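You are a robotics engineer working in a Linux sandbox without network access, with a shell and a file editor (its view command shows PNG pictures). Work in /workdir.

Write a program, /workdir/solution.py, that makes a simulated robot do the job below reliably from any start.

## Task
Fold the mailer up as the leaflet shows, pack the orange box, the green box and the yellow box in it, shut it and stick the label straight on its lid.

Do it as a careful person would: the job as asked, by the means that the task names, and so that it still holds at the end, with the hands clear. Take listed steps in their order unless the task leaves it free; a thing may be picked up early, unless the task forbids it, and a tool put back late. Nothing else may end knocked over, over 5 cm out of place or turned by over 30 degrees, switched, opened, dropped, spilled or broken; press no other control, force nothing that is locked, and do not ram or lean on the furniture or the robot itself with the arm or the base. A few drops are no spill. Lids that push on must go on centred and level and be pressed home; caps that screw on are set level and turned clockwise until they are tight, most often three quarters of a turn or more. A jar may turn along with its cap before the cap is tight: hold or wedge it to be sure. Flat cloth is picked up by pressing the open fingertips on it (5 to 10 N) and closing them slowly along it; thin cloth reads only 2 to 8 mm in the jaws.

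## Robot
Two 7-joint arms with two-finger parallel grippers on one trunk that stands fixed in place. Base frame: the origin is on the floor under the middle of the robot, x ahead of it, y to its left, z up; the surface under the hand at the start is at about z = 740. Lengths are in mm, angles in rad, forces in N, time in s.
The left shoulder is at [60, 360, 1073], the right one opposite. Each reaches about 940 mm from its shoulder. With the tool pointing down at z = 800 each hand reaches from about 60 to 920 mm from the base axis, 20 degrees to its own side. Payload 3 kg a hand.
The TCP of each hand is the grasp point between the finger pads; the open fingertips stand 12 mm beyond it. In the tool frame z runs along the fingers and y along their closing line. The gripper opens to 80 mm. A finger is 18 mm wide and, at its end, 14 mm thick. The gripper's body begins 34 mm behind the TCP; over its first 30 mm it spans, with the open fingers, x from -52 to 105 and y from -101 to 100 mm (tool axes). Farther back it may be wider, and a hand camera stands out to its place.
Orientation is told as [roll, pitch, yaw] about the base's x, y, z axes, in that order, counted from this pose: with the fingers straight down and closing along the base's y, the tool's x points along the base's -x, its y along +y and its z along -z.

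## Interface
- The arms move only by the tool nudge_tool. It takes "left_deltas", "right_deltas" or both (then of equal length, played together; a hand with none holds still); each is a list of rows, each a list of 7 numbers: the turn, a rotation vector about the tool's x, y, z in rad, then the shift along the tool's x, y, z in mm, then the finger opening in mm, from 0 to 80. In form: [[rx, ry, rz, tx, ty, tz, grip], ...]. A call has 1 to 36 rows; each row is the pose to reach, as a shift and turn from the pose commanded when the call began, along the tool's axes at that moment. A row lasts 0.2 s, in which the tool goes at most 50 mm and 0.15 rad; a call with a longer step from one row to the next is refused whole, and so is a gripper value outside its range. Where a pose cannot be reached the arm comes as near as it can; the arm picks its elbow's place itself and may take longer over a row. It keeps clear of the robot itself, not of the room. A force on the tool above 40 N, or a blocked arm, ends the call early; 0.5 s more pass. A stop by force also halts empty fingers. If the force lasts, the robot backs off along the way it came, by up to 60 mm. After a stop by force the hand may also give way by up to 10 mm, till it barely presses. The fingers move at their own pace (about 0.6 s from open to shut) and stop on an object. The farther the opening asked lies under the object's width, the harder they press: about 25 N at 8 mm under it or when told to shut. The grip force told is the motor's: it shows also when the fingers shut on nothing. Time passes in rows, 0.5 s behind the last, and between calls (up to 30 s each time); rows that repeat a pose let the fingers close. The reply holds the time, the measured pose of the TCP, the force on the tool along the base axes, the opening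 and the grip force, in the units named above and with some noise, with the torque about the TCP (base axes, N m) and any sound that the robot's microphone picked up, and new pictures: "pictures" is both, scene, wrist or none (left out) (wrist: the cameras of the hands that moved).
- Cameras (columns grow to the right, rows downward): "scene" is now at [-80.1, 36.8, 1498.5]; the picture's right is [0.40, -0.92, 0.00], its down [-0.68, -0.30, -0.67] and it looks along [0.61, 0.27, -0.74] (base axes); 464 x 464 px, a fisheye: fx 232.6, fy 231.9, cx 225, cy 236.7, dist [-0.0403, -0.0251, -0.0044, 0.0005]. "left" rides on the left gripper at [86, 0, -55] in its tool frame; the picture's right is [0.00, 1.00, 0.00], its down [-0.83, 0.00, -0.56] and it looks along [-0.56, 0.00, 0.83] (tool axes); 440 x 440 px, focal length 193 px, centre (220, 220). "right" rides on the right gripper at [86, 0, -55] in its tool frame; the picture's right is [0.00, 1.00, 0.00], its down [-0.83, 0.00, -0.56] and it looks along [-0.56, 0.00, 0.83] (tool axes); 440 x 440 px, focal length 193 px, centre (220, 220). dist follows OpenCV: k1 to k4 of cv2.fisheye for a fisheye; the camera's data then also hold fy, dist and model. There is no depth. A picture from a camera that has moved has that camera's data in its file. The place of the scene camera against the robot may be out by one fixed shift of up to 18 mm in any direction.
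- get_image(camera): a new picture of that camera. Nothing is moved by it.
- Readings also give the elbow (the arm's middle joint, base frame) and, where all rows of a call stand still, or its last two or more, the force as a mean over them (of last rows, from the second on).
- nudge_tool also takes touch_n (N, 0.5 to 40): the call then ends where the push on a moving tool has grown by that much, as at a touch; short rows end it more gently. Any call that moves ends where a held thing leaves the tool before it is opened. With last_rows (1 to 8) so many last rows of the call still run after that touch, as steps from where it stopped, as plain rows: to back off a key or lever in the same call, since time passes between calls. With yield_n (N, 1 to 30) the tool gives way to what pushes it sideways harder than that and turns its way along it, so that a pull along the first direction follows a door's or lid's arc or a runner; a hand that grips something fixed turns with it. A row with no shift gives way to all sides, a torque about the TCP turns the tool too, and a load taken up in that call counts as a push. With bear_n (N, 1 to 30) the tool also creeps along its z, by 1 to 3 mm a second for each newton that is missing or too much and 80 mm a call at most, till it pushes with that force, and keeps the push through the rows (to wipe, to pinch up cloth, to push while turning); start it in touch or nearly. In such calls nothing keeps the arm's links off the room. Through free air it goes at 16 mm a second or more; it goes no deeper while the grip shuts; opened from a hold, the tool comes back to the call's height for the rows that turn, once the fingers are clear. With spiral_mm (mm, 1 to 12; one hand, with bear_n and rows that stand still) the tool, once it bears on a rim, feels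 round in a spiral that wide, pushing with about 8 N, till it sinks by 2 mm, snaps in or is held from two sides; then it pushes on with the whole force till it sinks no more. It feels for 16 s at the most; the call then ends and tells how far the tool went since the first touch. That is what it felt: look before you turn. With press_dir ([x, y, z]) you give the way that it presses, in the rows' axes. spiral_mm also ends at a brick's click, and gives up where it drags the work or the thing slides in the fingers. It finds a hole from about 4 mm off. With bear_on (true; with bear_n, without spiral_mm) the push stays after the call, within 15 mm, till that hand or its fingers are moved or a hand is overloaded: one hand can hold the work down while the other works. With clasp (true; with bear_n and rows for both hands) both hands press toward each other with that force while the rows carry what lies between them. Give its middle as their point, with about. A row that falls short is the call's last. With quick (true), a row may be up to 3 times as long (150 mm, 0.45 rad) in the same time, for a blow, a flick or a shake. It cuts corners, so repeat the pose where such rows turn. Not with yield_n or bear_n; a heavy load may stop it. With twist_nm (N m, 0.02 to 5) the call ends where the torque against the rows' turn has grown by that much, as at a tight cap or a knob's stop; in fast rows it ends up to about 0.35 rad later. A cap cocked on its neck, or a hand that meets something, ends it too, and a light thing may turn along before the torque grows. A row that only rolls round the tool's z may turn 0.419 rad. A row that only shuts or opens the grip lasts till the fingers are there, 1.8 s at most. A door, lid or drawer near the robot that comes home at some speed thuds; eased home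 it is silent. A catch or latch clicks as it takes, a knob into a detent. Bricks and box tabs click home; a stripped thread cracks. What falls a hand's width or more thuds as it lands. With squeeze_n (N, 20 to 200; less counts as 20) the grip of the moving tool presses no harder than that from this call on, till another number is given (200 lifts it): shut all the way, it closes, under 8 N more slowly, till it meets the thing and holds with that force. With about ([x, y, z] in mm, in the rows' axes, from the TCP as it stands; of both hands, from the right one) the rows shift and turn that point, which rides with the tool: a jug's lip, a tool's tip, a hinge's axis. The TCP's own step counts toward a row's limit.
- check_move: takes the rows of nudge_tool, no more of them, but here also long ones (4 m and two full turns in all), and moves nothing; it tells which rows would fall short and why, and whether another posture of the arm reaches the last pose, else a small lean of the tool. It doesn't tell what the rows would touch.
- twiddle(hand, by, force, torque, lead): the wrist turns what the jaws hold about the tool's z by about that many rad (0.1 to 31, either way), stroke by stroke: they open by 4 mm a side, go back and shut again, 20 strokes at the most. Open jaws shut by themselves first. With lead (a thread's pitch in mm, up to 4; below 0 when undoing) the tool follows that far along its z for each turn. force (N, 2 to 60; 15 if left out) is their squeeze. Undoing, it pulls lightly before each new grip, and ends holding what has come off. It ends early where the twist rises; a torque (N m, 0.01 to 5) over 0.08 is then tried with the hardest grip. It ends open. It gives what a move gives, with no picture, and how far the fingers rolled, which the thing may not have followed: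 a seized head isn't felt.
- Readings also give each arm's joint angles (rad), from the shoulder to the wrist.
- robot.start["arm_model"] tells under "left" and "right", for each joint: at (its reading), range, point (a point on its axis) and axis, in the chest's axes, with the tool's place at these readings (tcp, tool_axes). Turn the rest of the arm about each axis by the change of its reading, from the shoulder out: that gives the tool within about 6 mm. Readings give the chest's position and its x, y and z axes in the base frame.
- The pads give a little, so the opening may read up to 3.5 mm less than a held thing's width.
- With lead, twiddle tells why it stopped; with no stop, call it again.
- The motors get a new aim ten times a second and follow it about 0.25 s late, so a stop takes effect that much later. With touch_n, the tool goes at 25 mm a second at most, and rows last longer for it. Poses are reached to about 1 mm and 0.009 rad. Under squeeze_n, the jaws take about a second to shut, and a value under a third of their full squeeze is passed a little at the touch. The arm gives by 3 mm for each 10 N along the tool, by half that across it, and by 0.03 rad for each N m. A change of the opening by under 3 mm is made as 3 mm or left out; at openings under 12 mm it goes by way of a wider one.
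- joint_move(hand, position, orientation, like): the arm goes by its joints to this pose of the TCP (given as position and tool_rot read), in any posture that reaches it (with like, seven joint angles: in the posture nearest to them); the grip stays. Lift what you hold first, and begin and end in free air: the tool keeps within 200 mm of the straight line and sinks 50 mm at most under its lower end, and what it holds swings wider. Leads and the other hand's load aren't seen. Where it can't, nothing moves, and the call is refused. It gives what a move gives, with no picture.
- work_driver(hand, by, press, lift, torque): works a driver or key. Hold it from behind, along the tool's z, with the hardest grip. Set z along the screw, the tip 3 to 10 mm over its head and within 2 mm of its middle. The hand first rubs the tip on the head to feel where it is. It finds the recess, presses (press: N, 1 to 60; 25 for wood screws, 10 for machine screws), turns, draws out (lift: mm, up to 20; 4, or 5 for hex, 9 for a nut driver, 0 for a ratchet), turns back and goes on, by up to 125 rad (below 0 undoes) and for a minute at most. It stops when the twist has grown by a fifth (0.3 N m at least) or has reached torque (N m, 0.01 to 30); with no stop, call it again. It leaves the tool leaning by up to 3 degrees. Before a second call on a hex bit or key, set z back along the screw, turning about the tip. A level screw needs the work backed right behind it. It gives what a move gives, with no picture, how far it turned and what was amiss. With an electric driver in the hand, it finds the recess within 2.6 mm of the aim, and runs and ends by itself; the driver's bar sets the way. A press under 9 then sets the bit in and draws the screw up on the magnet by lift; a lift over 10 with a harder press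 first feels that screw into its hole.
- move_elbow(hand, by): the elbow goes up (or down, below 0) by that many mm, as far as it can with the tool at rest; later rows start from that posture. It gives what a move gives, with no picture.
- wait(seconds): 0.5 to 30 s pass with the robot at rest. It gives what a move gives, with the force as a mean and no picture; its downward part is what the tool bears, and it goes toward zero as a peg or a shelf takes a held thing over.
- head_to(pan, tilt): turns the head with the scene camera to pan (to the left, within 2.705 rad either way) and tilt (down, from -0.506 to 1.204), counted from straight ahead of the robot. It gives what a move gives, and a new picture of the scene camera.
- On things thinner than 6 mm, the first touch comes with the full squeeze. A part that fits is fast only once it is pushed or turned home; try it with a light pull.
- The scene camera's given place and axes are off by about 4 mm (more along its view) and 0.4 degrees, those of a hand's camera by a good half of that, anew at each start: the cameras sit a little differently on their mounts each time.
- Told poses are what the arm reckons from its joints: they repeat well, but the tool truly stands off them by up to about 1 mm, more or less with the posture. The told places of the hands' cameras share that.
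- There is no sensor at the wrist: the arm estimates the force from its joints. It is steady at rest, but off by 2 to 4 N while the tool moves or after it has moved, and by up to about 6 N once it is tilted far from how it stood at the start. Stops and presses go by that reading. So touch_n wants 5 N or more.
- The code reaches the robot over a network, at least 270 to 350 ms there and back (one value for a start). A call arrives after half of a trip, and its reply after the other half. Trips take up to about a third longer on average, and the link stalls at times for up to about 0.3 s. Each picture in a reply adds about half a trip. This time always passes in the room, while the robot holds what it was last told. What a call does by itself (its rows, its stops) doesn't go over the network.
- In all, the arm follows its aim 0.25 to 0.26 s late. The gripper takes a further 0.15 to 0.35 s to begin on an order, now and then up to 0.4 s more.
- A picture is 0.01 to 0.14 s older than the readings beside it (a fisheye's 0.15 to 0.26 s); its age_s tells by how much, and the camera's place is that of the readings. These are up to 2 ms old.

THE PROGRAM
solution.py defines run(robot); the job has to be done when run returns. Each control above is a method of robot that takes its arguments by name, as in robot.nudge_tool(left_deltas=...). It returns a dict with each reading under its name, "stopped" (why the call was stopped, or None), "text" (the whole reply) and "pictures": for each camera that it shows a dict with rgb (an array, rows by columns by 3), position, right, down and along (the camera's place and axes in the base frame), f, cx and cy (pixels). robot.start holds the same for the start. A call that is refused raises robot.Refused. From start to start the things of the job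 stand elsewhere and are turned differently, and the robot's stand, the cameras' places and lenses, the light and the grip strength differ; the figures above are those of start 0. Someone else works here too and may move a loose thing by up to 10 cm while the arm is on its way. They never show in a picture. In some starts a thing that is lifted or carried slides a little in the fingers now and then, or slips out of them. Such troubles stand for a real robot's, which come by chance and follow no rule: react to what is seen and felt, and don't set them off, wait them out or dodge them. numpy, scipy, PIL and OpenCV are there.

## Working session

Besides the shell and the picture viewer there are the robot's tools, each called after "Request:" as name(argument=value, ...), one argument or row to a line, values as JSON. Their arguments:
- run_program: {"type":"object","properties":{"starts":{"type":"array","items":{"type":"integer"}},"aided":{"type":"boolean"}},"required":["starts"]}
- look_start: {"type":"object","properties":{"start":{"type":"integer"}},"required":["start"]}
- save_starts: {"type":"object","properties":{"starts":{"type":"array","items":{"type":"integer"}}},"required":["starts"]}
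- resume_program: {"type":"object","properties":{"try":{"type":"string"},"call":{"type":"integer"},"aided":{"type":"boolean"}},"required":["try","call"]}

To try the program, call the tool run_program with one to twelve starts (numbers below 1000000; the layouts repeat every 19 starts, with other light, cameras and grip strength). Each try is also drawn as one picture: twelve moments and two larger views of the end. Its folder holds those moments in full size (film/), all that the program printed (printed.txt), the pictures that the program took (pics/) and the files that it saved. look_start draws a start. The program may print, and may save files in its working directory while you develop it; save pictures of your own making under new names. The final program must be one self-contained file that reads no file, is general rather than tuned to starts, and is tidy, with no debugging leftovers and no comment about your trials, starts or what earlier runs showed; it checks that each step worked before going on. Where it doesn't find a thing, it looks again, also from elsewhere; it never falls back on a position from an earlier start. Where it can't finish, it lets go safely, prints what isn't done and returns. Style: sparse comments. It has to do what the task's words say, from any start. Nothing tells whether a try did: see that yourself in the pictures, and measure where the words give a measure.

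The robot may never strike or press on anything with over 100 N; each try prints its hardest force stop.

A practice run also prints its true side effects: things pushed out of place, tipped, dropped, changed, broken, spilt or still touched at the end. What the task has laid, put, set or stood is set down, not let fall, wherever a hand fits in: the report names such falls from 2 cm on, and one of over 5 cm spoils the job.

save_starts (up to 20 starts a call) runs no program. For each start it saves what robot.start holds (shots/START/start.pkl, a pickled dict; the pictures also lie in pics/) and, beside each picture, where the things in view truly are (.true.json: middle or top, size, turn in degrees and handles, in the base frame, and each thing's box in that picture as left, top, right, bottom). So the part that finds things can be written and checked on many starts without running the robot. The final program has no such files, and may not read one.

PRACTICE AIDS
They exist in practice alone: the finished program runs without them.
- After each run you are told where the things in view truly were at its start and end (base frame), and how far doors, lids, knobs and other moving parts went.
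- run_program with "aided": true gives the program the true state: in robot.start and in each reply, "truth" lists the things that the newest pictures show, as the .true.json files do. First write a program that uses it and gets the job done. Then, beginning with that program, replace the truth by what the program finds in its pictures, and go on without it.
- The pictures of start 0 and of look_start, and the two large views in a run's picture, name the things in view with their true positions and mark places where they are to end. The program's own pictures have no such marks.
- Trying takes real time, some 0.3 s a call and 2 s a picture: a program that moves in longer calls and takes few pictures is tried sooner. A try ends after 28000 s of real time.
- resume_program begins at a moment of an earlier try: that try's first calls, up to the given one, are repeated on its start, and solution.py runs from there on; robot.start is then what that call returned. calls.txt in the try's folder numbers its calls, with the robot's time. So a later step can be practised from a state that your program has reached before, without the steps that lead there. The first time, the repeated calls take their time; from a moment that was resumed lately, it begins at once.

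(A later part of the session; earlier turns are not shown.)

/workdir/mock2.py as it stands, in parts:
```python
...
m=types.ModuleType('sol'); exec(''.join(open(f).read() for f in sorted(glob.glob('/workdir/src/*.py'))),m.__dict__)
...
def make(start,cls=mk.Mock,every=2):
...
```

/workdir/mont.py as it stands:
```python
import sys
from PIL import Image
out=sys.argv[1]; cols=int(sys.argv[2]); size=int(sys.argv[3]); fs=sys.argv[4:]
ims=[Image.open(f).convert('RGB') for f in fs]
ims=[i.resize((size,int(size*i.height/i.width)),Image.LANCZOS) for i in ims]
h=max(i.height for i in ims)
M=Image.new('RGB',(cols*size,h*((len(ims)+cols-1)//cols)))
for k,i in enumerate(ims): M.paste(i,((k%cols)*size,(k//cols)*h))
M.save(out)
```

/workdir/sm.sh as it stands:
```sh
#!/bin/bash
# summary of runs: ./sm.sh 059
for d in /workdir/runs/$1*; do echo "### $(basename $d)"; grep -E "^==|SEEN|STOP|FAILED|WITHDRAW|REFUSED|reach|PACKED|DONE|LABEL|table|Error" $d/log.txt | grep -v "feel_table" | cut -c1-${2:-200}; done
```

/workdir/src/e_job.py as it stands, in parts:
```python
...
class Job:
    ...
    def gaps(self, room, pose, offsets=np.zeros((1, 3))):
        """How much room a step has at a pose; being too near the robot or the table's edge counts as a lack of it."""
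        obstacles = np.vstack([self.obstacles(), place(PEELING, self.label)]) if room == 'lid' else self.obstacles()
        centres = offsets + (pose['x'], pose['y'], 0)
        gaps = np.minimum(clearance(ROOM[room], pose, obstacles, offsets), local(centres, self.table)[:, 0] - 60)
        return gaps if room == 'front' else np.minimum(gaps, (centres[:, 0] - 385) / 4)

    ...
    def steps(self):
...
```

Request:
run_program(
  starts=[0,9,17,2],
  aided=true,
)

```text
start 0: the program ran to its end; ended at 199 s after 46 calls; force stops 0; side effects: none; picture: runs/059_start0/film.png
truly, at the start (base frame, mm): mailer middle [523.0, 65.0, 741.0], turned -95.0 degrees; orange box middle [584.0, -273.0, 756.0], turned -84.0 degrees; mailer inside top [527.0, 64.0, 743.0], turned -95.0 degrees; green box middle [668.0, -269.0, 756.0], turned -91.0 degrees; yellow box middle [752.0, -264.0, 756.0], turned -85.0 degrees; label middle [661.0, 444.0, 815.0], turned -91.0 degrees; mailer left back ear middle [629.0, 179.0, 741.0], turned to 0.0 degrees (shut 90.0, open 0.0); mailer left outer wall middle [534.0, 199.0, 741.0], turned to 0.0 degrees (shut 90.0, open 0.0); mailer left wall top middle [537.0, 239.0, 741.0], turned to 0.0 degrees (shut 90.0, open 0.0); mailer left inner wall middle [540.0, 278.0, 741.0], turned to 0.0 degrees (shut 90.0, open 0.0); mailer left lid wing middle [726.0, 163.0, 741.0], turned to 0.0 degrees (shut 90.0, open 0.0); mailer right inner wall middle [506.0, -149.0, 741.0], turned to 0.0 degrees (shut 90.0, open 0.0); mailer back wall middle [621.0, 57.0, 741.0], turned to -0.0 degrees (shut 90.0, open 0.0); service kit board middle [669.0, -268.0, 744.0], turned -87.0 degrees; mailer left front ear middle [437.0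, 195.0, 741.0], turned to -0.0 degrees (shut 90.0, open 0.0); mailer right wall top middle [509.0, -110.0, 741.0], turned to 0.0 degrees (shut 90.0, open 0.0)
truly, at the end (base frame, mm): mailer middle [500.0, 105.0, 741.0], turned -91.0 degrees; orange box middle [584.0, -273.0, 756.0], turned -84.0 degrees; mailer inside top [504.0, 105.0, 743.0], turned -91.0 degrees; green box middle [668.0, -269.0, 756.0], turned -91.0 degrees; yellow box middle [752.0, -264.0, 756.0], turned -85.0 degrees; label middle [661.0, 444.0, 815.0], turned -91.0 degrees; mailer right lid wing middle [561.0, -5.0, 875.0], turned to 34.9 degrees (shut 90.0, open 0.0); mailer left lid wing middle [578.0, 219.0, 874.0], turned to 0.3 degrees (shut 90.0, open 0.0); mailer tuck flap middle [588.0, 104.0, 966.0], turned to -1.2 degrees (shut 90.0, open 0.0); mailer right back ear middle [565.0, -18.0, 776.0], turned to -0.8 degrees (shut 90.0, open 0.0); mailer lid middle [577.0, 104.0, 874.0], turned to 1.4 degrees (shut 90.0, open 0.0); mailer left back ear middle [568.0, 227.0, 776.0], turned to -0.8 degrees (shut 90.0, open 0.0); mailer right front ear middle [424.0, -15.0, 776.0], turned to -24.0 degrees (shut 90.0, open 0.0); mailer left front ear middle [426.0, 226.0, 776.0], turned to -24.0 degrees (shut 90.0, open 0.0); mailer right inner wall middle [498.0, -109.0, 742.0], turned to -0.0 degrees (shut 90.0, open 0.0); mailer right wall top middle [499.0, -70.0, 742.0], turned to 0.0 degrees (shut 90.0, open 0.0)
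truly, parts that move: mailer left back ear turns from 90 (shut) to 0 (open) degrees: 0 at the start, -14 to 0 on the way, -0.8 at the end; mailer left outer wall turns from 90 (shut) to 0 (open) degrees: 0 at the start, 0 to 0.1 on the way, 0.1 at the end; mailer left wall top turns from 90 (shut) to 0 (open) degrees: 0 at the start, -0.9 to 0.3 on the way, -0.8 at the end; mailer left inner wall turns from 90 (shut) to 0 (open) degrees: 0 at the start, 0 to 1 on the way, 0.8 at the end; mailer left lid wing turns from 90 (shut) to 0 (open) degrees: 0 at the start, 0 to 0.3 on the way, 0.3 at the end; mailer right inner wall turns from 90 (shut) to 0 (open) degrees: 0 at the start, 0 to 0 on the way, -0 at the end; mailer back wall turns from 90 (shut) to 0 (open) degrees: -0 at the start, -0 to 142.7 on the way, 142.7 at the end; mailer left front ear turns from 90 (shut) to 0 (open) degrees: -0 at the start, -46.4 to -0 on the way, -24 at the end
stopped before fold in the right ears

start 9: the program ran to its end; ended at 226 s after 61 calls; force stops 2, the hardest at 40 N; side effects: none; picture: runs/059_start9/film.png
truly, at the start (base frame, mm): mailer middle [379.0, -63.0, 741.0], turned -89.0 degrees; orange box middle [602.0, -343.0, 756.0], turned 115.0 degrees; mailer inside top [383.0, -63.0, 743.0], turned -89.0 degrees; green box middle [524.0, -374.0, 756.0], turned 108.0 degrees; yellow box middle [446.0, -405.0, 756.0], turned 114.0 degrees; label middle [501.0, 381.0, 815.0], turned -83.0 degrees; service kit board middle [523.0, -375.0, 744.0], turned 112.0 degrees; mailer left back ear middle [473.0, 62.0, 741.0], turned to 0.0 degrees (shut 90.0, open 0.0); mailer left lid wing middle [571.0, 56.0, 741.0], turned to 0.0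 degrees (shut 90.0, open 0.0); mailer back wall middle [477.0, -61.0, 741.0], turned to -0.0 degrees (shut 90.0, open 0.0); mailer left outer wall middle [376.0, 72.0, 741.0], turned to 0.0 degrees (shut 90.0, open 0.0); mailer left wall top middle [376.0, 112.0, 741.0], turned to 0.0 degrees (shut 90.0, open 0.0); mailer lid middle [574.0, -59.0, 741.0], turned to -0.0 degrees (shut 90.0, open 0.0); mailer left inner wall middle [375.0, 151.0, 741.0], turned to 0.0 degrees (shut 90.0, open 0.0); mailer right inner wall middle [383.0, -277.0, 741.0], turned to 0.0 degrees (shut 90.0, open 0.0); mailer right lid wing middle [576.0, -173.0, 741.0], turned to 0.0 degrees (shut 90.0, open 0.0)
truly, at the end (base frame, mm): mailer middle [507.0, -5.0, 742.0], turned -90.0 degrees; orange box middle [602.0, -343.0, 756.0], turned 115.0 degrees; mailer inside top [511.0, -5.0, 743.0], turned -90.0 degrees; green box middle [524.0, -374.0, 756.0], turned 108.0 degrees; yellow box middle [446.0, -405.0, 756.0], turned 114.0 degrees; label middle [501.0, 381.0, 815.0], turned -83.0 degrees; mailer right front ear middle [436.0, -126.0, 777.0], turned to -20.3 degrees (shut 90.0, open 0.0); mailer left front ear middle [436.0, 116.0, 777.0], turned to -20.3 degrees (shut 90.0, open 0.0); mailer right inner wall middle [506.0, -220.0, 742.0], turned to -0.0 degrees (shut 90.0, open 0.0); mailer left inner wall middle [508.0, 209.0, 742.0], turned to 0.2 degrees (shut 90.0, open 0.0); mailer right wall top middle [507.0, -180.0, 742.0], turned to 0.1 degrees (shut 90.0, open 0.0); mailer left wall top middle [508.0, 169.0, 742.0], turned to -0.2 degrees (shut 90.0, open 0.0); mailer right outer wall middle [507.0, -140.0, 742.0], turned to 0.0 degrees (shut 90.0, open 0.0); mailer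 left outer wall middle [507.0, 130.0, 742.0], turned to 0.1 degrees (shut 90.0, open 0.0); mailer right back ear middle [603.0, -128.0, 742.0], turned to 0.1 degrees (shut 90.0, open 0.0); mailer left back ear middle [604.0, 117.0, 742.0], turned to 1.0 degrees (shut 90.0, open 0.0)
truly, parts that move: mailer left back ear turns from 90 (shut) to 0 (open) degrees: 0 at the start, 0 to 1 on the way, 1 at the end; mailer left lid wing turns from 90 (shut) to 0 (open) degrees: 0 at the start, 0 to 0.9 on the way, 0.9 at the end; mailer back wall turns from 90 (shut) to 0 (open) degrees: -0 at the start, -0 to -0 on the way, -0 at the end; mailer left outer wall turns from 90 (shut) to 0 (open) degrees: 0 at the start, 0 to 0.1 on the way, 0.1 at the end; mailer left wall top turns from 90 (shut) to 0 (open) degrees: 0 at the start, -0.2 to 0.1 on the way, -0.2 at the end; mailer lid turns from 90 (shut) to 0 (open) degrees: -0 at the start, -0 to -0 on the way, 0 at the end; mailer left inner wall turns from 90 (shut) to 0 (open) degrees: 0 at the start, 0 to 0.3 on the way, 0.2 at the end; mailer right inner wall turns from 90 (shut) to 0 (open) degrees: 0 at the start, 0 to 0 on the way, -0 at the end
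Stopped in 3 raise a wing: row 1 steps farther than a row can; nothing moved

start 17: the program ran to its end; ended at 250 s after 63 calls; force stops 1, the hardest at 40 N; side effects: none; picture: runs/059_start17/film.png
truly, at the start (base frame, mm): mailer middle [444.0, 102.0, 741.0], turned -114.0 degrees; orange box middle [624.0, -317.0, 756.0], turned 86.0 degrees; mailer inside top [448.0, 100.0, 743.0], turned -114.0 degrees; green box middle [540.0, -308.0, 756.0], turned 79.0 degrees; yellow box middle [457.0, -298.0, 756.0], turned 85.0 degrees; label middle [558.0, 428.0, 815.0], turned -85.0 degrees; mailer left inner wall middle [531.0, 298.0, 741.0], turned to 0.0 degrees (shut 90.0, open 0.0); mailer left back ear middle [582.0, 175.0, 741.0], turned to 0.0 degrees (shut 90.0, open 0.0); label feeder middle [584.0, 431.0, 777.0], turned -85.0 degrees; mailer left wall top middle [515.0, 262.0, 741.0], turned to 0.0 degrees (shut 90.0, open 0.0); mailer left outer wall middle [499.0, 225.0, 741.0], turned to 0.0 degrees (shut 90.0, open 0.0); service kit board middle [539.0, -308.0, 744.0], turned 83.0 degrees; mailer left lid wing middle [668.0, 128.0, 741.0], turned to 0.0 degrees (shut 90.0, open 0.0); mailer left front ear middle [405.0, 253.0, 741.0], turned to -0.0 degrees (shut 90.0, open 0.0); mailer back wall middle [534.0, 62.0, 741.0], turned to -0.0 degrees (shut 90.0, open 0.0); mailer lid middle [622.0, 23.0, 741.0], turned to -0.0 degrees (shut 90.0, open 0.0)
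truly, at the end (base frame, mm): mailer middle [456.0, 76.0, 741.0], turned -91.0 degrees; orange box middle [624.0, -317.0, 756.0], turned 86.0 degrees; mailer inside top [460.0, 76.0, 743.0], turned -91.0 degrees; green box middle [540.0, -308.0, 756.0], turned 79.0 degrees; yellow box middle [457.0, -298.0, 756.0], turned 85.0 degrees; label middle [558.0, 428.0, 815.0], turned -85.0 degrees; mailer right lid wing middle [514.0, -35.0, 875.0], turned to 34.7 degrees (shut 90.0, open 0.0); mailer left lid wing middle [534.0, 189.0, 874.0], turned to 0.1 degrees (shut 90.0, open 0.0); mailer tuck flap middle [542.0, 74.0, 966.0], turned to -1.3 degrees (shut 90.0, open 0.0); mailer right back ear middle [519.0, -48.0, 776.0], turned to -0.8 degrees (shut 90.0, open 0.0); mailer left back ear middle [524.0, 197.0, 776.0], turned to -0.8 degrees (shut 90.0, open 0.0); mailer lid middle [532.0, 75.0, 874.0], turned to 1.4 degrees (shut 90.0, open 0.0); mailer left front ear middle [380.0, 197.0, 775.0], turned to -28.5 degrees (shut 90.0, open 0.0); mailer left inner wall middle [459.0, 290.0, 742.0], turned to 0.9 degrees (shut 90.0, open 0.0); mailer right inner wall middle [452.0, -138.0, 742.0], turned to 0.0 degrees (shut 90.0, open 0.0); mailer left wall top middle [459.0, 251.0, 742.0], turned to -1.0 degrees (shut 90.0, open 0.0)
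truly, parts that move: mailer left inner wall turns from 90 (shut) to 0 (open) degrees: 0 at the start, 0 to 1.1 on the way, 0.9 at the end; mailer left back ear turns from 90 (shut) to 0 (open) degrees: 0 at the start, -14.8 to 0.6 on the way, -0.8 at the end; mailer left wall top turns from 90 (shut) to 0 (open) degrees: 0 at the start, -1 to 0 on the way, -1 at the end; mailer left outer wall turns from 90 (shut) to 0 (open) degrees: 0 at the start, 0 to 0.2 on the way, 0.1 at the end; mailer left lid wing turns from 90 (shut) to 0 (open) degrees: 0 at the start, 0 to 0.5 on the way, 0.1 at the end; mailer left front ear turns from 90 (shut) to 0 (open) degrees: -0 at the start, -53.4 to -0 on the way, -28.5 at the end; mailer back wall turns from 90 (shut) to 0 (open) degrees: -0 at the start, -0 to 143.1 on the way, 143.1 at the end; mailer lid turns from 90 (shut) to 0 (open) degrees: -0 at the start, -1.3 to 6.8 on the way, 1.4 at the end
stopped before fold in the right ears

start 2: the program ran to its end; ended at 223 s after 56 calls; force stops 0; side effects: none; picture: runs/059_start2/film.png
truly, at the start (base frame, mm): mailer middle [455.0, -37.0, 741.0], turned -91.0 degrees; orange box middle [673.0, -384.0, 756.0], turned 88.0 degrees; mailer inside top [459.0, -37.0, 743.0], turned -91.0 degrees; green box middle [590.0, -376.0, 756.0], turned 81.0 degrees; yellow box middle [506.0, -368.0, 756.0], turned 87.0 degrees; label middle [618.0, 248.0, 815.0], turned -61.0 degrees; mailer right inner wall middle [452.0, -251.0, 741.0], turned to 0.0 degrees (shut 90.0, open 0.0); mailer right wall top middle [453.0, -212.0, 741.0], turned to 0.0 degrees (shut 90.0, open 0.0); mailer right outer wall middle [453.0, -172.0, 741.0], turned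 to 0.0 degrees (shut 90.0, open 0.0); service kit board middle [589.0, -376.0, 744.0], turned 85.0 degrees; mailer right back ear middle [550.0, -161.0, 741.0], turned to 0.0 degrees (shut 90.0, open 0.0); mailer left front ear middle [360.0, 87.0, 741.0], turned to -0.0 degrees (shut 90.0, open 0.0); mailer left outer wall middle [457.0, 98.0, 741.0], turned to 0.0 degrees (shut 90.0, open 0.0); mailer right front ear middle [357.0, -159.0, 741.0], turned to 0.0 degrees (shut 90.0, open 0.0); mailer front wall middle [357.0, -36.0, 741.0], turned to 0.0 degrees (shut 90.0, open 0.0); mailer left wall top middle [458.0, 138.0, 741.0], turned to 0.0 degrees (shut 90.0, open 0.0)
truly, at the end (base frame, mm): mailer middle [436.0, 5.0, 741.0], turned -90.0 degrees; orange box middle [674.0, -387.0, 756.0], turned 91.0 degrees; mailer inside top [440.0, 5.0, 743.0], turned -90.0 degrees; green box middle [590.0, -385.0, 756.0], turned 84.0 degrees; yellow box middle [507.0, -381.0, 756.0], turned 90.0 degrees; label middle [618.0, 248.0, 815.0], turned -61.0 degrees; mailer right lid wing middle [495.0, -105.0, 875.0], turned to 34.0 degrees (shut 90.0, open 0.0); mailer left lid wing middle [509.0, 119.0, 874.0], turned to 0.0 degrees (shut 90.0, open 0.0); mailer tuck flap middle [517.0, 5.0, 966.0], turned to -1.2 degrees (shut 90.0, open 0.0); mailer left back ear middle [504.0, 127.0, 776.0], turned to -7.3 degrees (shut 90.0, open 0.0); mailer right back ear middle [505.0, -118.0, 776.0], turned to -7.6 degrees (shut 90.0, open 0.0); mailer lid middle [510.0, 5.0, 874.0], turned to 1.4 degrees (shut 90.0, open 0.0); mailer left front ear middle [359.0, 124.0, 775.0], turned to -26.1 degrees (shut 90.0, open 0.0); mailer left inner wall middle [435.0, 219.0, 742.0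], turned to 0.8 degrees (shut 90.0, open 0.0); mailer right front ear middle [360.0, -116.0, 775.0], turned to -26.1 degrees (shut 90.0, open 0.0); mailer left wall top middle [435.0, 179.0, 742.0], turned to -0.9 degrees (shut 90.0, open 0.0)
truly, parts that move: mailer right inner wall turns from 90 (shut) to 0 (open) degrees: 0 at the start, -0.1 to 0.1 on the way, -0.1 at the end; mailer right wall top turns from 90 (shut) to 0 (open) degrees: 0 at the start, -0.1 to 0.1 on the way, 0.1 at the end; mailer right outer wall turns from 90 (shut) to 0 (open) degrees: 0 at the start, 0 to 0.2 on the way, 0 at the end; mailer right back ear turns from 90 (shut) to 0 (open) degrees: 0 at the start, -20.1 to 0.1 on the way, -7.6 at the end; mailer left front ear turns from 90 (shut) to 0 (open) degrees: -0 at the start, -49.7 to -0 on the way, -26.1 at the end; mailer left outer wall turns from 90 (shut) to 0 (open) degrees: 0 at the start, 0 to 0.1 on the way, 0.1 at the end; mailer right front ear turns from 90 (shut) to 0 (open) degrees: 0 at the start, -49.7 to 0 on the way, -26.1 at the end; mailer front wall turns from 90 (shut) to 0 (open) degrees: 0 at the start, 0 to 152.5 on the way, 89.9 at the end
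stopped before fold in the right ears
```

```bash
cd /workdir && ./sm.sh 059 220; sed -n '/== 3/,$p' runs/059_start9/log.txt | cut -c1-200 | head -40
```

```text
### 059_start0
== 0 find the things call 0
   SEEN (521.6,63.8,-4.4) true (523.0,65.0,-5.0) tilt 0 ov=0.95 cpu 0.5
   table (401.4,0.0,0.0) board (670.5,-269.8,93.3) label (661.4,444.0,0.0) ('scene', array([ 8.7,  5.5,  1.7, -0.2,  0.2, -0.1, -0.2])) ('right', array([-0.6, -0.4,  3. , -0.1,  0. , -0. ,  0. ])) ('left', array([ 0.7,  
== 1 lay the blank square call 4
   SEEN (523.8,63.5,-4.5) true (523.0,65.0,-5.0) tilt 0 ov=0.96 cpu 0.5
   SEEN (523.9,63.7,-4.5) true (523.0,65.0,-5.0) tilt 0 ov=0.97 cpu 0.5
   SEEN (502.1,104.8,0.0) true (502.0,105.0,0.0) tilt 0 ov=0.96 cpu 0.5
== 2 raise the front wall call 12
   SEEN (502.9,103.8,0.5) true (502.0,105.0,0.0) tilt 0 ov=0.96 F=92/? lFE=-24/-24 rFE=-26/-24 cpu 0.9
== 3 raise a wing call 21
   SEEN (502.9,102.8,0.4) true (502.0,104.0,0.0) tilt 0 ov=0.96 F=91/? lFE=-24/-24 rFE=-26/-24 rW=23/? cpu 0.8
== 4 lift the back wall call 28
   SEEN (503.8,105.0,0.5) true (503.0,104.0,0.0) tilt 0 ov=0.96 F=91/? B=28/? lFE=-24/-24 rFE=-25/-24 rW=34/34 cpu 1.2
== 5 raise the back wall call 36
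   SEEN (500.6,105.3,-0.4) true (500.0,105.0,-1.0) tilt 0 ov=0.95 F=88/? B=83/? lFE=-24/-24 rFE=-26/-24 rW=33/35 cpu 1.2
### 059_start17
== 0 find the things call 0
   NOT SEEN span None true (444.0,102.0,-24.0)
   SEEN (444.2,105.6,-24.2) true (444.0,102.0,-24.0) tilt 0 ov=0.95 cpu 0.8
   table (301.3,0.0,0.0) board (538.6,-308.6,83.2) label (555.3,426.0,0.0) ('scene', array([  3.6,  10.4, -10.2,  -0.1,   0.2,  -0.1,  -0.4])) ('right', array([ 2.5,  0.8, -2. , -0.3, -0. ,  0.3,  0.2])) ('left', array([
== 1 lay the blank square call 4
   SEEN (443.5,100.3,-23.9) true (444.0,102.0,-24.0) tilt 0 ov=0.97 cpu 0.4
   SEEN (443.1,100.7,-23.8) true (444.0,102.0,-24.0) tilt 0 ov=0.97 cpu 0.5
   SEEN (443.6,100.7,-24.0) true (444.0,102.0,-24.0) tilt 0 ov=0.96 cpu 0.5
   SEEN (443.5,100.6,-23.9) true (444.0,102.0,-24.0) tilt 0 ov=0.97 cpu 0.4
   SEEN (443.3,100.2,-23.8) true (444.0,102.0,-24.0) tilt 0 ov=0.97 cpu 0.5
   SEEN (401.0,53.5,-0.1) true (401.0,55.0,0.0) tilt 0 ov=0.96 cpu 0.5
== 2 raise the front wall call 19
   SEEN (401.7,53.6,0.2) true (402.0,55.0,0.0) tilt 0 ov=0.96 F=92/? lFE=-28/-29 rFE=-29/-29 cpu 1.0
== 3 raise a wing call 28
   SEEN (479.1,75.3,-0.2) true (479.0,76.0,0.0) tilt 0 ov=0.96 F=91/? lFE=-28/-29 rFE=-29/-29 cpu 0.6
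   SEEN (478.2,72.6,-0.4) true (479.0,73.0,0.0) tilt 0 ov=0.96 F=91/? lFE=-28/-29 rFE=-29/-29 rW=19/? cpu 0.9
== 4 lift the back wall call 40
   SEEN (456.9,75.4,-0.7) true (457.0,76.0,-1.0) tilt 0 ov=0.96 F=86/? lFE=-29/-29 rFE=-29/-29 rW=19/? cpu 0.6
   SEEN (457.5,75.4,-0.3) true (458.0,76.0,0.0) tilt 0 ov=0.95 F=87/? B=28/? lFE=-29/-28 rFE=-29/-28 rW=35/34 cpu 1.0
== 5 raise the back wall call 53
   SEEN (455.1,75.0,-1.2) true (456.0,76.0,-1.0) tilt 0 ov=0.95 F=87/? B=84/? lFE=-28/-28 rFE=-29/? rW=33/35 cpu 1.1
### 059_start2
== 0 find the things call 0
   NOT SEEN span None true (455.0,-37.0,-1.0)
   SEEN (454.9,-33.6,-1.4) true (455.0,-37.0,-1.0) tilt 0 ov=0.95 cpu 0.8
   table (351.1,0.0,0.0) board (589.3,-375.5,84.7) label (617.1,252.0,24.0) ('scene', array([-4.7, -5.5,  8.1,  0.2, -0.1, -0.1, -0. ])) ('right', array([-1.6, -2. , -2.9,  0.1, -0. , -0.1,  0.1])) ('left', array([-1.6, 
== 1 lay the blank square call 4
   SEEN (455.0,-36.8,-0.8) true (455.0,-37.0,-1.0) tilt 0 ov=0.96 cpu 0.5
   SEEN (454.7,-36.3,-0.7) true (455.0,-37.0,-1.0) tilt 0 ov=0.97 cpu 0.6
   SEEN (450.6,-63.7,0.3) true (451.0,-64.0,0.0) tilt 0 ov=0.97 cpu 0.5
== 2 raise the front wall call 12
   SEEN (451.7,-63.5,0.0) true (452.0,-64.0,0.0) tilt 0 ov=0.96 F=92/? lFE=-26/-26 rFE=-28/-26 cpu 1.1
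== 3 raise a wing call 21
   SEEN (501.6,-43.9,0.3) true (502.0,-44.0,0.0) tilt 0 ov=0.96 F=90/? lFE=-26/-26 rFE=-26/-26 cpu 0.5
   SEEN (501.5,-45.7,0.0) true (501.0,-46.0,0.0) tilt 0 ov=0.96 F=90/? lFE=-26/-26 rFE=-26/-26 rW=21/? cpu 1.0
== 4 lift the back wall call 33
   SEEN (436.1,5.2,0.1) true (436.0,5.0,0.0) tilt 0 ov=0.96 F=91/? lFE=-26/-26 rFE=-28/-26 rW=20/? cpu 0.6
   SEEN (436.7,5.7,0.3) true (437.0,5.0,0.0) tilt 0 ov=0.97 F=91/? B=28/? lFE=-26/-26 rFE=-29/-26 rW=34/34 cpu 1.1
== 5 raise the back wall call 46
   SEEN (436.3,5.5,0.2) true (436.0,5.0,0.0) tilt 0 ov=0.95 F=86/? B=85/? lFE=-26/-26 lBE=-8/-7 rFE=-29/-26 rBE=-8/-8 rW=32/34 cpu 1.4
### 059_start9
== 0 find the things call 0
   NOT SEEN span None true (379.0,-63.0,1.0)
   SEEN (379.4,-63.3,1.5) true (379.0,-63.0,1.0) tilt 0 ov=0.95 cpu 0.8
   table (251.6,0.0,0.0) board (523.7,-375.7,112.4) label (499.6,378.0,6.0) ('scene', array([ 1.4,  6.2, -2.5, -0.2,  0.1, -0.2, -0.2])) ('right', array([ 0.3,  0.5, -2.4, -0.2,  0.1,  0.2,  0.1])) ('left', array([-0.4, 
== 1 lay the blank square call 4
   SEEN (378.6,-63.2,1.2) true (379.0,-63.0,1.0) tilt 0 ov=0.97 cpu 0.4
   SEEN (378.0,-64.4,1.4) true (379.0,-63.0,1.0) tilt 0 ov=0.97 cpu 0.5
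   SEEN (378.2,-63.2,1.2) true (379.0,-63.0,1.0) tilt 0 ov=0.96 cpu 0.5
   SEEN (378.6,-62.9,1.2) true (379.0,-63.0,1.0) tilt 0 ov=0.97 cpu 0.4
   SEEN (378.0,-64.2,1.4) true (379.0,-63.0,1.0) tilt 0 ov=0.97 cpu 0.5
   SEEN (378.4,-63.2,1.2) true (379.0,-63.0,1.0) tilt 0 ov=0.96 cpu 0.6
   SEEN (378.5,-63.1,1.2) true (379.0,-63.0,1.0) tilt 0 ov=0.97 cpu 0.4
   SEEN (378.1,-64.2,1.4) true (379.0,-63.0,1.0) tilt 0 ov=0.97 cpu 0.6
   SEEN (351.3,19.1,0.3) true (352.0,20.0,0.0) tilt 0 ov=0.96 cpu 0.5
== 2 raise the front wall call 26
   SEEN (352.1,18.9,0.6) true (353.0,19.0,1.0) tilt 0 ov=0.96 F=91/? lFE=-20/-20 rFE=-21/-20 cpu 1.1
== 3 raise a wing call 35
   SEEN (506.1,-6.3,-0.1) true (507.0,-5.0,0.0) tilt 0 ov=0.95 F=91/? lFE=-20/-20 rFE=-20/-20 cpu 0.5
   SEEN (506.5,-5.9,-0.1) true (507.0,-5.0,0.0) tilt 0 ov=0.95 F=91/? lFE=-20/-20 rFE=-20/-20 cpu 1.0
   SEEN (506.6,-6.1,-0.1) true (507.0,-5.0,0.0) tilt 0 ov=0.95 F=91/? lFE=-21/-20 rFE=-20/-20 cpu 1.0
   SEEN (506.3,-5.9,-0.1) true (507.0,-5.0,0.0) tilt 0 ov=0.95 F=91/? lFE=-20/-20 rFE=-20/-20 cpu 0.8
FAILED raise a wing row 1 steps farther than a row can; nothing moved
== 3 raise a wing call 35
36 t=130 make_room:792  l[9] e=0.8,0.1,-0.4 w=35.8 r[9] e=0.4,-0.4,1.0 w=79.8 
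37 t=133 make_room:793  l[8] e=-1.0,1.2,0.1 w=2.8 
38 t=138 make_room:794  l[20] e=-0.4,0.2,-0.2 w=2.8 
39 t=142 make_room:796  l[11] e=-0.4,-0.3,0.3 w=29.6 
40 t=144 overview:719  l[7] e=0.1,0.6,-0.4 w=79.8 r[7] e=-0.5,0.8,-0.9 w=79.8 
   SEEN (506.1,-6.3,-0.1) true (507.0,-5.0,0.0) tilt 0 ov=0.95 F=91/? lFE=-20/-20 rFE=-20/-20 cpu 0.5
41 t=151 raise_wing:856  l[25] e=-0.1,0.0,0.4 w=0.0 r[25] e=-0.3,-2.7,1.0 w=0.0 
42 t=152 feel_table:686  l[4] e=0.2,17.1,108.0 w=0.0 r[4] e=-0.4,-24.8,144.4 w=0.0  right hand out of reach, approached as far as the arm can: row 1 (row 1: joint 1, 7 at its end (1 is at the shoulder
43 t=156 feel_table:687  l[36] e=-0.2,5.1,36.6 w=0.0 r[36] e=0.6,-10.8,51.3 w=0.0  right hand out of reach, approached as far as the arm can: row 11 (row 11: joint 1, 7 at its end (1 is at the shoulde
   REFUSED feel_table row 1 steps farther than a row can; nothing moved
   WITHDRAW row 1 steps farther than a row can; nothing moved attempt:1187 raise_wing:857 feel_table:687 both:644 move:546
44 t=160 withdraw:703  l[13] e=-0.7,0.5,-0.5 w=0.0 
45 t=163 withdraw:703  r[13] e=-0.4,0.2,0.3 w=0.0 
46 t=169 overview:719  l[27] e=0.3,-0.4,0.7 w=80.0 r[27] e=-0.2,0.1,0.2 w=80.0 
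   SEEN (506.5,-5.9,-0.1) true (507.0,-5.0,0.0) tilt 0 ov=0.95 F=91/? lFE=-20/-20 rFE=-20/-20 cpu 1.0
47 t=180 raise_wing:856  l[25] e=0.1,0.2,-0.1 w=0.0 r[25] e=-0.5,-1.2,0.7 w=0.0 
48 t=181 feel_table:686  l[4] e=0.6,17.1,107.4 w=0.0 r[4] e=-0.3,-23.5,143.8 w=0.0  right hand out of reach, approached as far as the arm can: row 1 (row 1: joint 1, 7 at its end (1 is at the shoulder
49 t=184 feel_table:687  l[36] e=0.2,5.5,37.2 w=0.0 r[36] e=-0.1,-10.1,51.3 w=0.0  right hand out of reach, approached as far as the arm can: row 11 (row 11: joint 1, 7 at its end (1 is at the shoulde
   REFUSED feel_table row 1 steps farther than a row can; nothing moved
   WITHDRAW row 1 steps farther than a row can; nothing moved attempt:1187 raise_wing:857 feel_table:687 both:644 move:546
50 t=188 withdraw:703  l[13] e=-0.5,-0.3,-0.6 w=0.0 
51 t=191 withdraw:703  r[13] e=-0.3,-0.5,0.1 w=0.0 
52 t=198 overview:719  l[27] e=-0.1,-0.8,0.3 w=80.0 r[27] e=0.8,-0.7,1.3 w=80.0 
   SEEN (506.6,-6.1,-0.1) true (507.0,-5.0,0.0) tilt 0 ov=0.95 F=91/? lFE=-21/-20 rFE=-20/-20 cpu 1.0
53 t=207 raise_wing:856  l[25] e=-0.0,0.8,-1.0 w=0.0 r[25] e=-0.6,-2.7,0.5 w=0.0 
54 t=208 feel_table:686  l[4] e=0.1,17.4,108.2 w=0.0 r[4] e=-0.6,-25.2,143.5 w=0.0  right hand out of reach, approached as far as the arm can: row 1 (row 1: joint 1, 7 at its end (1 is at the shoulder
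55 t=212 feel_table:687  l[36] e=-0.1,5.0,36.6 w=0.0 r[36] e=-0.1,-11.1,51.6 w=0.0  right hand out of reach, approached as far as the arm can: row 11 (row 11: joint 1, 7 at its end (1 is at the should
   REFUSED feel_table row 1 steps farther than a row can; nothing moved
   WITHDRAW row 1 steps farther than a row can; nothing moved attempt:1187 raise_wing:857 feel_table:687 both:644 move:546
56 t=215 withdraw:703  l[13] e=-0.7,0.6,-1.0 w=0.0 
57 t=219 withdraw:703  r[13] e=-0.3,0.7,-0.2 w=0.0 
58 t=225 overview:719  l[27] e=-0.2,-0.0,0.8 w=79.6 r[27] e=-0.5,-0.0,-0.7 w=79.6 
   SEEN (506.3,-5.9,-0.1) true (507.0,-5.0,0.0) tilt 0 ov=0.95 F=91/? lFE=-20/-20 rFE=-20/-20 cpu 0.8
   WITHDRAW row 1 steps farther than a row can; nothing moved run:1340 <lambda>:1204 attempt:1194 attempt:1187 raise_wing:857 feel_table:687 both:644 move:546
FAILED raise a wing row 1 steps farther than a row can; nothing moved
```

```bash
cd /workdir && sed -n '/== 1/,/== 3/p' runs/059_start9/log.txt | grep -v SEEN | cut -c1-330 | head -36; echo; sed -n '/== 1/,/== 2/p' runs/059_start17/log.txt | grep -v SEEN| cut -c1-330; echo; sed -n '/== 4/,$p' runs/059_start2/log.txt | grep -v SEEN| cut -c1-200
```

```text
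== 1 lay the blank square call 4
5 t=25 square_up:811  l[21] e=-0.4,-0.3,-0.2 w=0.0 r[21] e=1.0,0.1,-0.1 w=0.0 
6 t=28 square_up:811  l[3] e=0.1,0.3,0.6 w=0.0 r[3] e=-0.8,0.1,0.5 w=0.0 
7 t=30 feel_table:686  l[1] e=-0.0,0.2,-0.2 w=0.0 r[1] e=0.8,0.7,-0.3 w=0.0 
8 t=32 feel_table:687  l[6] e=0.1,-0.1,2.5 w=0.0 r[6] e=-0.3,-0.6,2.5 w=0.0 STOP stopped in row 6 (right hand): the force on the tool passed its limit at 40 N (the readings are from after the stop); the commanded pose is now the measured one
   WITHDRAW stopped in row 6 (right hand): the force on the tool passed its limit at 40 N (the readings are from after the stop); the commanded pose is now the measured one attempt:1187 <lambda>:1222 square_up:818 feel_table:687 both:644 move:552
9 t=35 withdraw:703  l[13] e=-0.2,-0.1,-0.3 w=0.0 
10 t=39 withdraw:703  r[13] e=-0.3,-0.3,-0.4 w=0.0 
11 t=42 overview:719  l[9] e=0.5,0.5,-0.5 w=80.0 r[9] e=-0.4,-0.0,-0.2 w=79.6 
12 t=45 square_up:811  l[6] e=-0.4,-0.9,1.0 w=0.0 r[6] e=0.1,-1.2,0.3 w=0.0 
13 t=48 square_up:811  l[3] e=-0.1,0.5,-1.0 w=0.0 r[3] e=-0.1,-0.8,-0.3 w=0.0 
14 t=50 feel_table:686  l[1] e=-0.6,0.2,0.1 w=0.0 r[1] e=0.3,0.6,0.2 w=0.0 
15 t=52 feel_table:687  l[6] e=0.2,0.5,3.0 w=0.0 r[6] e=0.4,0.3,2.7 w=0.0 STOP stopped in row 6 (right hand): the force on the tool passed its limit at 40 N (the readings are from after the stop); the commanded pose is now the measured one
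   WITHDRAW stopped in row 6 (right hand): the force on the tool passed its limit at 40 N (the readings are from after the stop); the commanded pose is now the measured one attempt:1187 <lambda>:1222 square_up:818 feel_table:687 both:644 move:552
16 t=56 withdraw:703  l[13] e=-0.1,-0.3,0.3 w=0.0 
17 t=59 withdraw:703  r[13] e=-0.1,-0.3,-0.3 w=0.0 
18 t=62 overview:719  l[9] e=0.3,-0.1,-0.4 w=80.0 r[9] e=0.1,0.4,0.2 w=80.0 
19 t=65 square_up:811  l[6] e=-0.5,0.2,-0.1 w=0.0 r[6] e=0.6,-0.1,-0.4 w=0.0 
20 t=68 square_up:811  l[3] e=0.3,0.3,-0.3 w=0.0 r[3] e=-0.2,-0.5,-0.3 w=0.0 
21 t=70 feel_table:686  l[1] e=-0.4,0.3,0.1 w=0.0 r[1] e=-0.9,-0.6,0.2 w=0.0 
22 t=72 feel_table:687  l[6] e=0.6,-0.1,2.2 w=0.0 lF=-1,2,7 r[6] e=0.6,0.5,2.6 w=0.0 rF=-3,-1,5 
23 t=75 square_up:820  l[8] e=0.5,0.0,0.2 w=0.0 r[8] e=0.8,-0.1,0.3 w=0.0 
24 t=79 square_up:822  l[14] e=0.4,-0.2,0.0 w=0.0 r[14] e=0.8,0.5,0.5 w=0.0 
25 t=81 square_up:824  l[4] e=1.4,-0.6,-0.9 w=0.0 r[4] e=2.2,0.1,0.0 w=0.0 
26 t=84 overview:719  l[8] e=-1.4,0.4,0.6 w=79.6 r[8] e=-1.5,0.4,0.7 w=79.6 
== 2 raise the front wall call 26
27 t=91 raise_front:843  l[18] e=0.7,0.6,-0.2 w=79.6 r[18] e=-0.1,-1.1,-1.2 w=0.0 
28 t=92 raise_front:844  l[2] e=0.8,0.3,0.7 w=79.6 r[2] e=-0.8,-1.5,-0.7 w=0.0 
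29 t=96 raise_front:845  l[14] e=3.2,0.7,10.4 w=79.6 lF=-3,7,38 r[14] e=-0.1,0.4,0.2 w=0.0 
30 t=104 raise_front:846  lF=-2,6,36 r[36] e=-3.8,1.1,7.7 w=0.0 rF=-11,-7,20 
31 t=105 raise_front:846  lF=-2,6,37 r[1] e=-3.1,1.0,7.3 w=0.0 rF=-11,-7,17 
32 t=114 raise_front:847  lF=-2,6,37 rF=-5,-2,8 
33 t=118 raise_front:848  lF=-1,4,36 r[13] e=-0.8,0.1,0.5 w=0.0 
34 t=119 raise_front:849  l[3] e=-0.7,0.3,-0.6 w=79.6 
35 t=123 overview:719  l[17] e=0.9,-0.7,0.0 w=79.6 r[17] e=-0.6,0.3,0.1 w=79.8 
== 3 raise a wing call 35

== 1 lay the blank square call 4
5 t=26 square_up:811  l[24] e=0.6,0.1,0.8 w=0.0 r[24] e=-0.4,0.0,0.0 w=0.0 
6 t=28 square_up:811  l[3] e=-0.3,0.6,-0.4 w=0.0 r[3] e=-0.4,-0.0,0.0 w=0.0 
7 t=31 feel_table:686  l[1] e=0.3,-0.4,0.3 w=0.0 r[1] e=-0.1,0.2,0.4 w=0.0 
8 t=33 feel_table:687  l[6] e=-0.2,-0.7,3.1 w=0.0 r[6] e=-0.1,0.1,2.3 w=10.0 STOP stopped in row 6 (right hand): the force on the tool passed its limit at 40 N (the readings are from after the stop); the commanded pose is now the measured one
   WITHDRAW stopped in row 6 (right hand): the force on the tool passed its limit at 40 N (the readings are from after the stop); the commanded pose is now the measured one attempt:1187 <lambda>:1222 square_up:818 feel_table:687 both:644 move:552
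9 t=36 withdraw:703  l[13] e=-0.2,0.3,-0.9 w=0.0 
10 t=40 withdraw:703  r[13] e=-0.0,-0.7,-0.2 w=0.0 
11 t=43 overview:719  l[10] e=0.1,0.1,0.1 w=80.0 r[10] e=0.4,-0.6,0.3 w=80.0 
12 t=46 square_up:811  l[7] e=-0.6,0.9,-0.2 w=0.0 r[7] e=0.4,-0.1,-0.9 w=0.0 
13 t=49 square_up:811  l[3] e=-0.2,-0.5,-0.5 w=0.0 r[3] e=-0.3,0.7,0.4 w=0.0 
14 t=51 feel_table:686  l[1] e=0.2,0.3,0.8 w=0.0 r[1] e=0.7,-0.0,0.2 w=0.0 
15 t=53 feel_table:687  l[6] e=-0.3,-0.3,2.4 w=0.0 lF=-2,1,9 r[6] e=-0.0,-0.2,2.1 w=0.0 
16 t=56 square_up:820  l[8] e=-0.6,-0.3,-0.2 w=0.0 r[8] e=0.0,-0.5,0.0 w=0.0 
17 t=60 square_up:822  l[14] e=-0.5,-0.5,-0.3 w=0.0 r[14] e=-0.6,-0.2,0.1 w=0.0 
18 t=61 square_up:824  l[4] e=0.2,-0.2,-1.2 w=0.0 r[4] e=-1.0,-0.6,-0.9 w=0.0 
19 t=64 overview:719  l[8] e=-0.5,-0.9,0.9 w=79.8 r[8] e=-0.0,0.6,1.0 w=80.0 
== 2 raise the front wall call 19

== 4 lift the back wall call 33
34 t=128 make_room:792  l[9] e=-0.5,0.2,-1.3 w=35.6 r[9] e=0.1,0.1,-0.2 w=79.9 
35 t=131 make_room:793  l[8] e=-0.3,0.1,0.1 w=2.9 
36 t=134 make_room:794  l[11] e=-0.2,-0.1,0.5 w=2.9 
37 t=137 make_room:796  l[11] e=0.4,0.1,0.4 w=29.9 
38 t=140 overview:719  l[8] e=0.5,-0.5,0.1 w=79.9 r[8] e=0.5,-0.2,-0.1 w=79.9 
39 t=147 lift_back:872  l[27] e=0.3,-0.2,-0.4 w=79.9 r[27] e=-0.3,0.3,-0.9 w=0.0 rF=-4,0,1 
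40 t=149 lift_back:873  l[5] e=0.8,-0.4,-0.4 w=79.9 r[5] e=-0.4,0.2,0.3 w=0.0 
41 t=152 lift_back:874  l[10] e=1.5,-0.6,9.1 w=79.6 lF=-5,6,22 r[10] e=0.2,-0.9,-0.5 w=0.0 
42 t=156 lift_back:875  lF=-5,6,23 r[14] e=0.1,-1.3,-0.8 w=0.0 
43 t=162 lift_back:876  lF=-4,6,22 r[27] e=0.6,-0.3,0.3 w=0.0 
44 t=166 lift_back:877  lF=-4,5,22 r[13] e=0.1,0.6,-0.7 w=0.0 
45 t=168 lift_back:878  l[5] e=0.3,0.9,-0.5 w=79.9 
46 t=176 overview:719  l[30] e=0.3,-0.1,0.7 w=79.9 r[30] e=0.5,-1.6,0.0 w=79.9 
== 5 raise the back wall call 46
47 t=185 raise_back:891  r[24] e=0.3,0.4,0.3 w=0.0 
48 t=187 press:669  l[7] e=0.3,0.5,-0.5 w=79.9 
49 t=190 press:670  l[9] e=0.4,-0.5,9.7 w=79.6 lF=-9,2,28 
50 t=191 raise_back:893  lF=-9,1,30 r[3] e=-0.6,-0.2,1.6 w=0.0 rF=-4,-0,1 
51 t=199 raise_back:894  lF=-8,1,28 r[36] e=2.0,0.5,1.1 w=0.0 rF=2,1,6 
52 t=200 raise_back:894  lF=-8,1,28 r[2] e=2.8,0.9,2.2 w=0.0 rF=3,2,10 
53 t=209 raise_back:895  lF=-8,1,28 rF=0,2,6 
54 t=214 raise_back:896  lF=-5,-1,27 r[15] e=0.9,1.6,-1.6 w=0.0 rF=-4,-1,1 
55 t=215 let_go:682  l[4] e=-0.3,-0.6,0.4 w=79.9 
56 t=223 overview:719  l[28] e=-0.0,0.7,-0.5 w=79.9 r[28] e=0.2,-0.8,0.9 w=79.9 
```

```bash
cd /workdir && grep -h "raise_front:84[56]" runs/059_*/log.txt | cut -c1-120; cat > t_h.py <<'E'
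import mock2,sys
from mock2 import m
r,j=mock2.make(2,every=1); S=j.steps(); S[0][1](); m.Job.make_room=lambda s,r:None
j.mailer.update(x=436,y=5,yaw=0,front=90); j.mailer['wing',-1]=20; r.lim=12
for n,f in S[4:6]: r.tag=n; f()
print(j.gaps('back',j.mailer))
E
python3 t_h.py | grep -E "board|orange|green|yellow|^\[" | cut -c1-250; python3 mont.py v/a.png 3 600 runs/059_start2/film/*1[01]*.png 2>&1 | tail -1; ls runs/059_start2/film
```

```text
15 t=54 raise_front:845  l[14] e=3.8,-0.6,10.1 w=80.2 lF=-1,1,25 r[14] e=-0.0,-0.4,0.6 w=0.0 
16 t=62 raise_front:846  lF=1,-2,26 r[36] e=-2.0,0.4,6.1 w=0.0 rF=-5,-4,12 
17 t=63 raise_front:846  lF=1,-2,26 r[1] e=-1.8,0.5,6.1 w=0.0 rF=-7,-4,12 
22 t=74 raise_front:845  l[13] e=3.2,-0.6,10.7 w=79.8 lF=-3,-0,31 r[13] e=-0.1,-0.2,-1.0 w=0.0 
23 t=82 raise_front:846  lF=-2,-0,30 r[36] e=-2.9,0.8,4.5 w=0.0 rF=-9,-5,10 
24 t=84 raise_front:846  lF=-2,-0,30 r[1] e=-2.2,0.7,3.5 w=0.0 rF=-6,-4,8 
15 t=50 raise_front:845  l[12] e=-1.0,0.3,0.0 w=0.0 r[12] e=2.9,0.6,10.7 w=79.9 rF=-1,0,29 
16 t=58 raise_front:846  l[36] e=-3.0,-0.1,5.2 w=0.0 lF=-11,4,10 rF=-2,-0,31 
17 t=59 raise_front:846  l[1] e=-2.4,0.0,5.0 w=0.0 lF=-10,4,8 rF=-2,-0,32 
29 t=96 raise_front:845  l[14] e=3.2,0.7,10.4 w=79.6 lF=-3,7,38 r[14] e=-0.1,0.4,0.2 w=0.0 
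30 t=104 raise_front:846  lF=-2,6,36 r[36] e=-3.8,1.1,7.7 w=0.0 rF=-11,-7,20 
31 t=105 raise_front:846  lF=-2,6,37 r[1] e=-3.1,1.0,7.3 w=0.0 rF=-11,-7,17 
[9.44]
00_0s.png
01_12s.png
02_27s.png
03_40s.png
04_68s.png
05_84s.png
06_102s.png
07_122s.png
08_147s.png
09_166s.png
10_199s.png
11_223s.png
```

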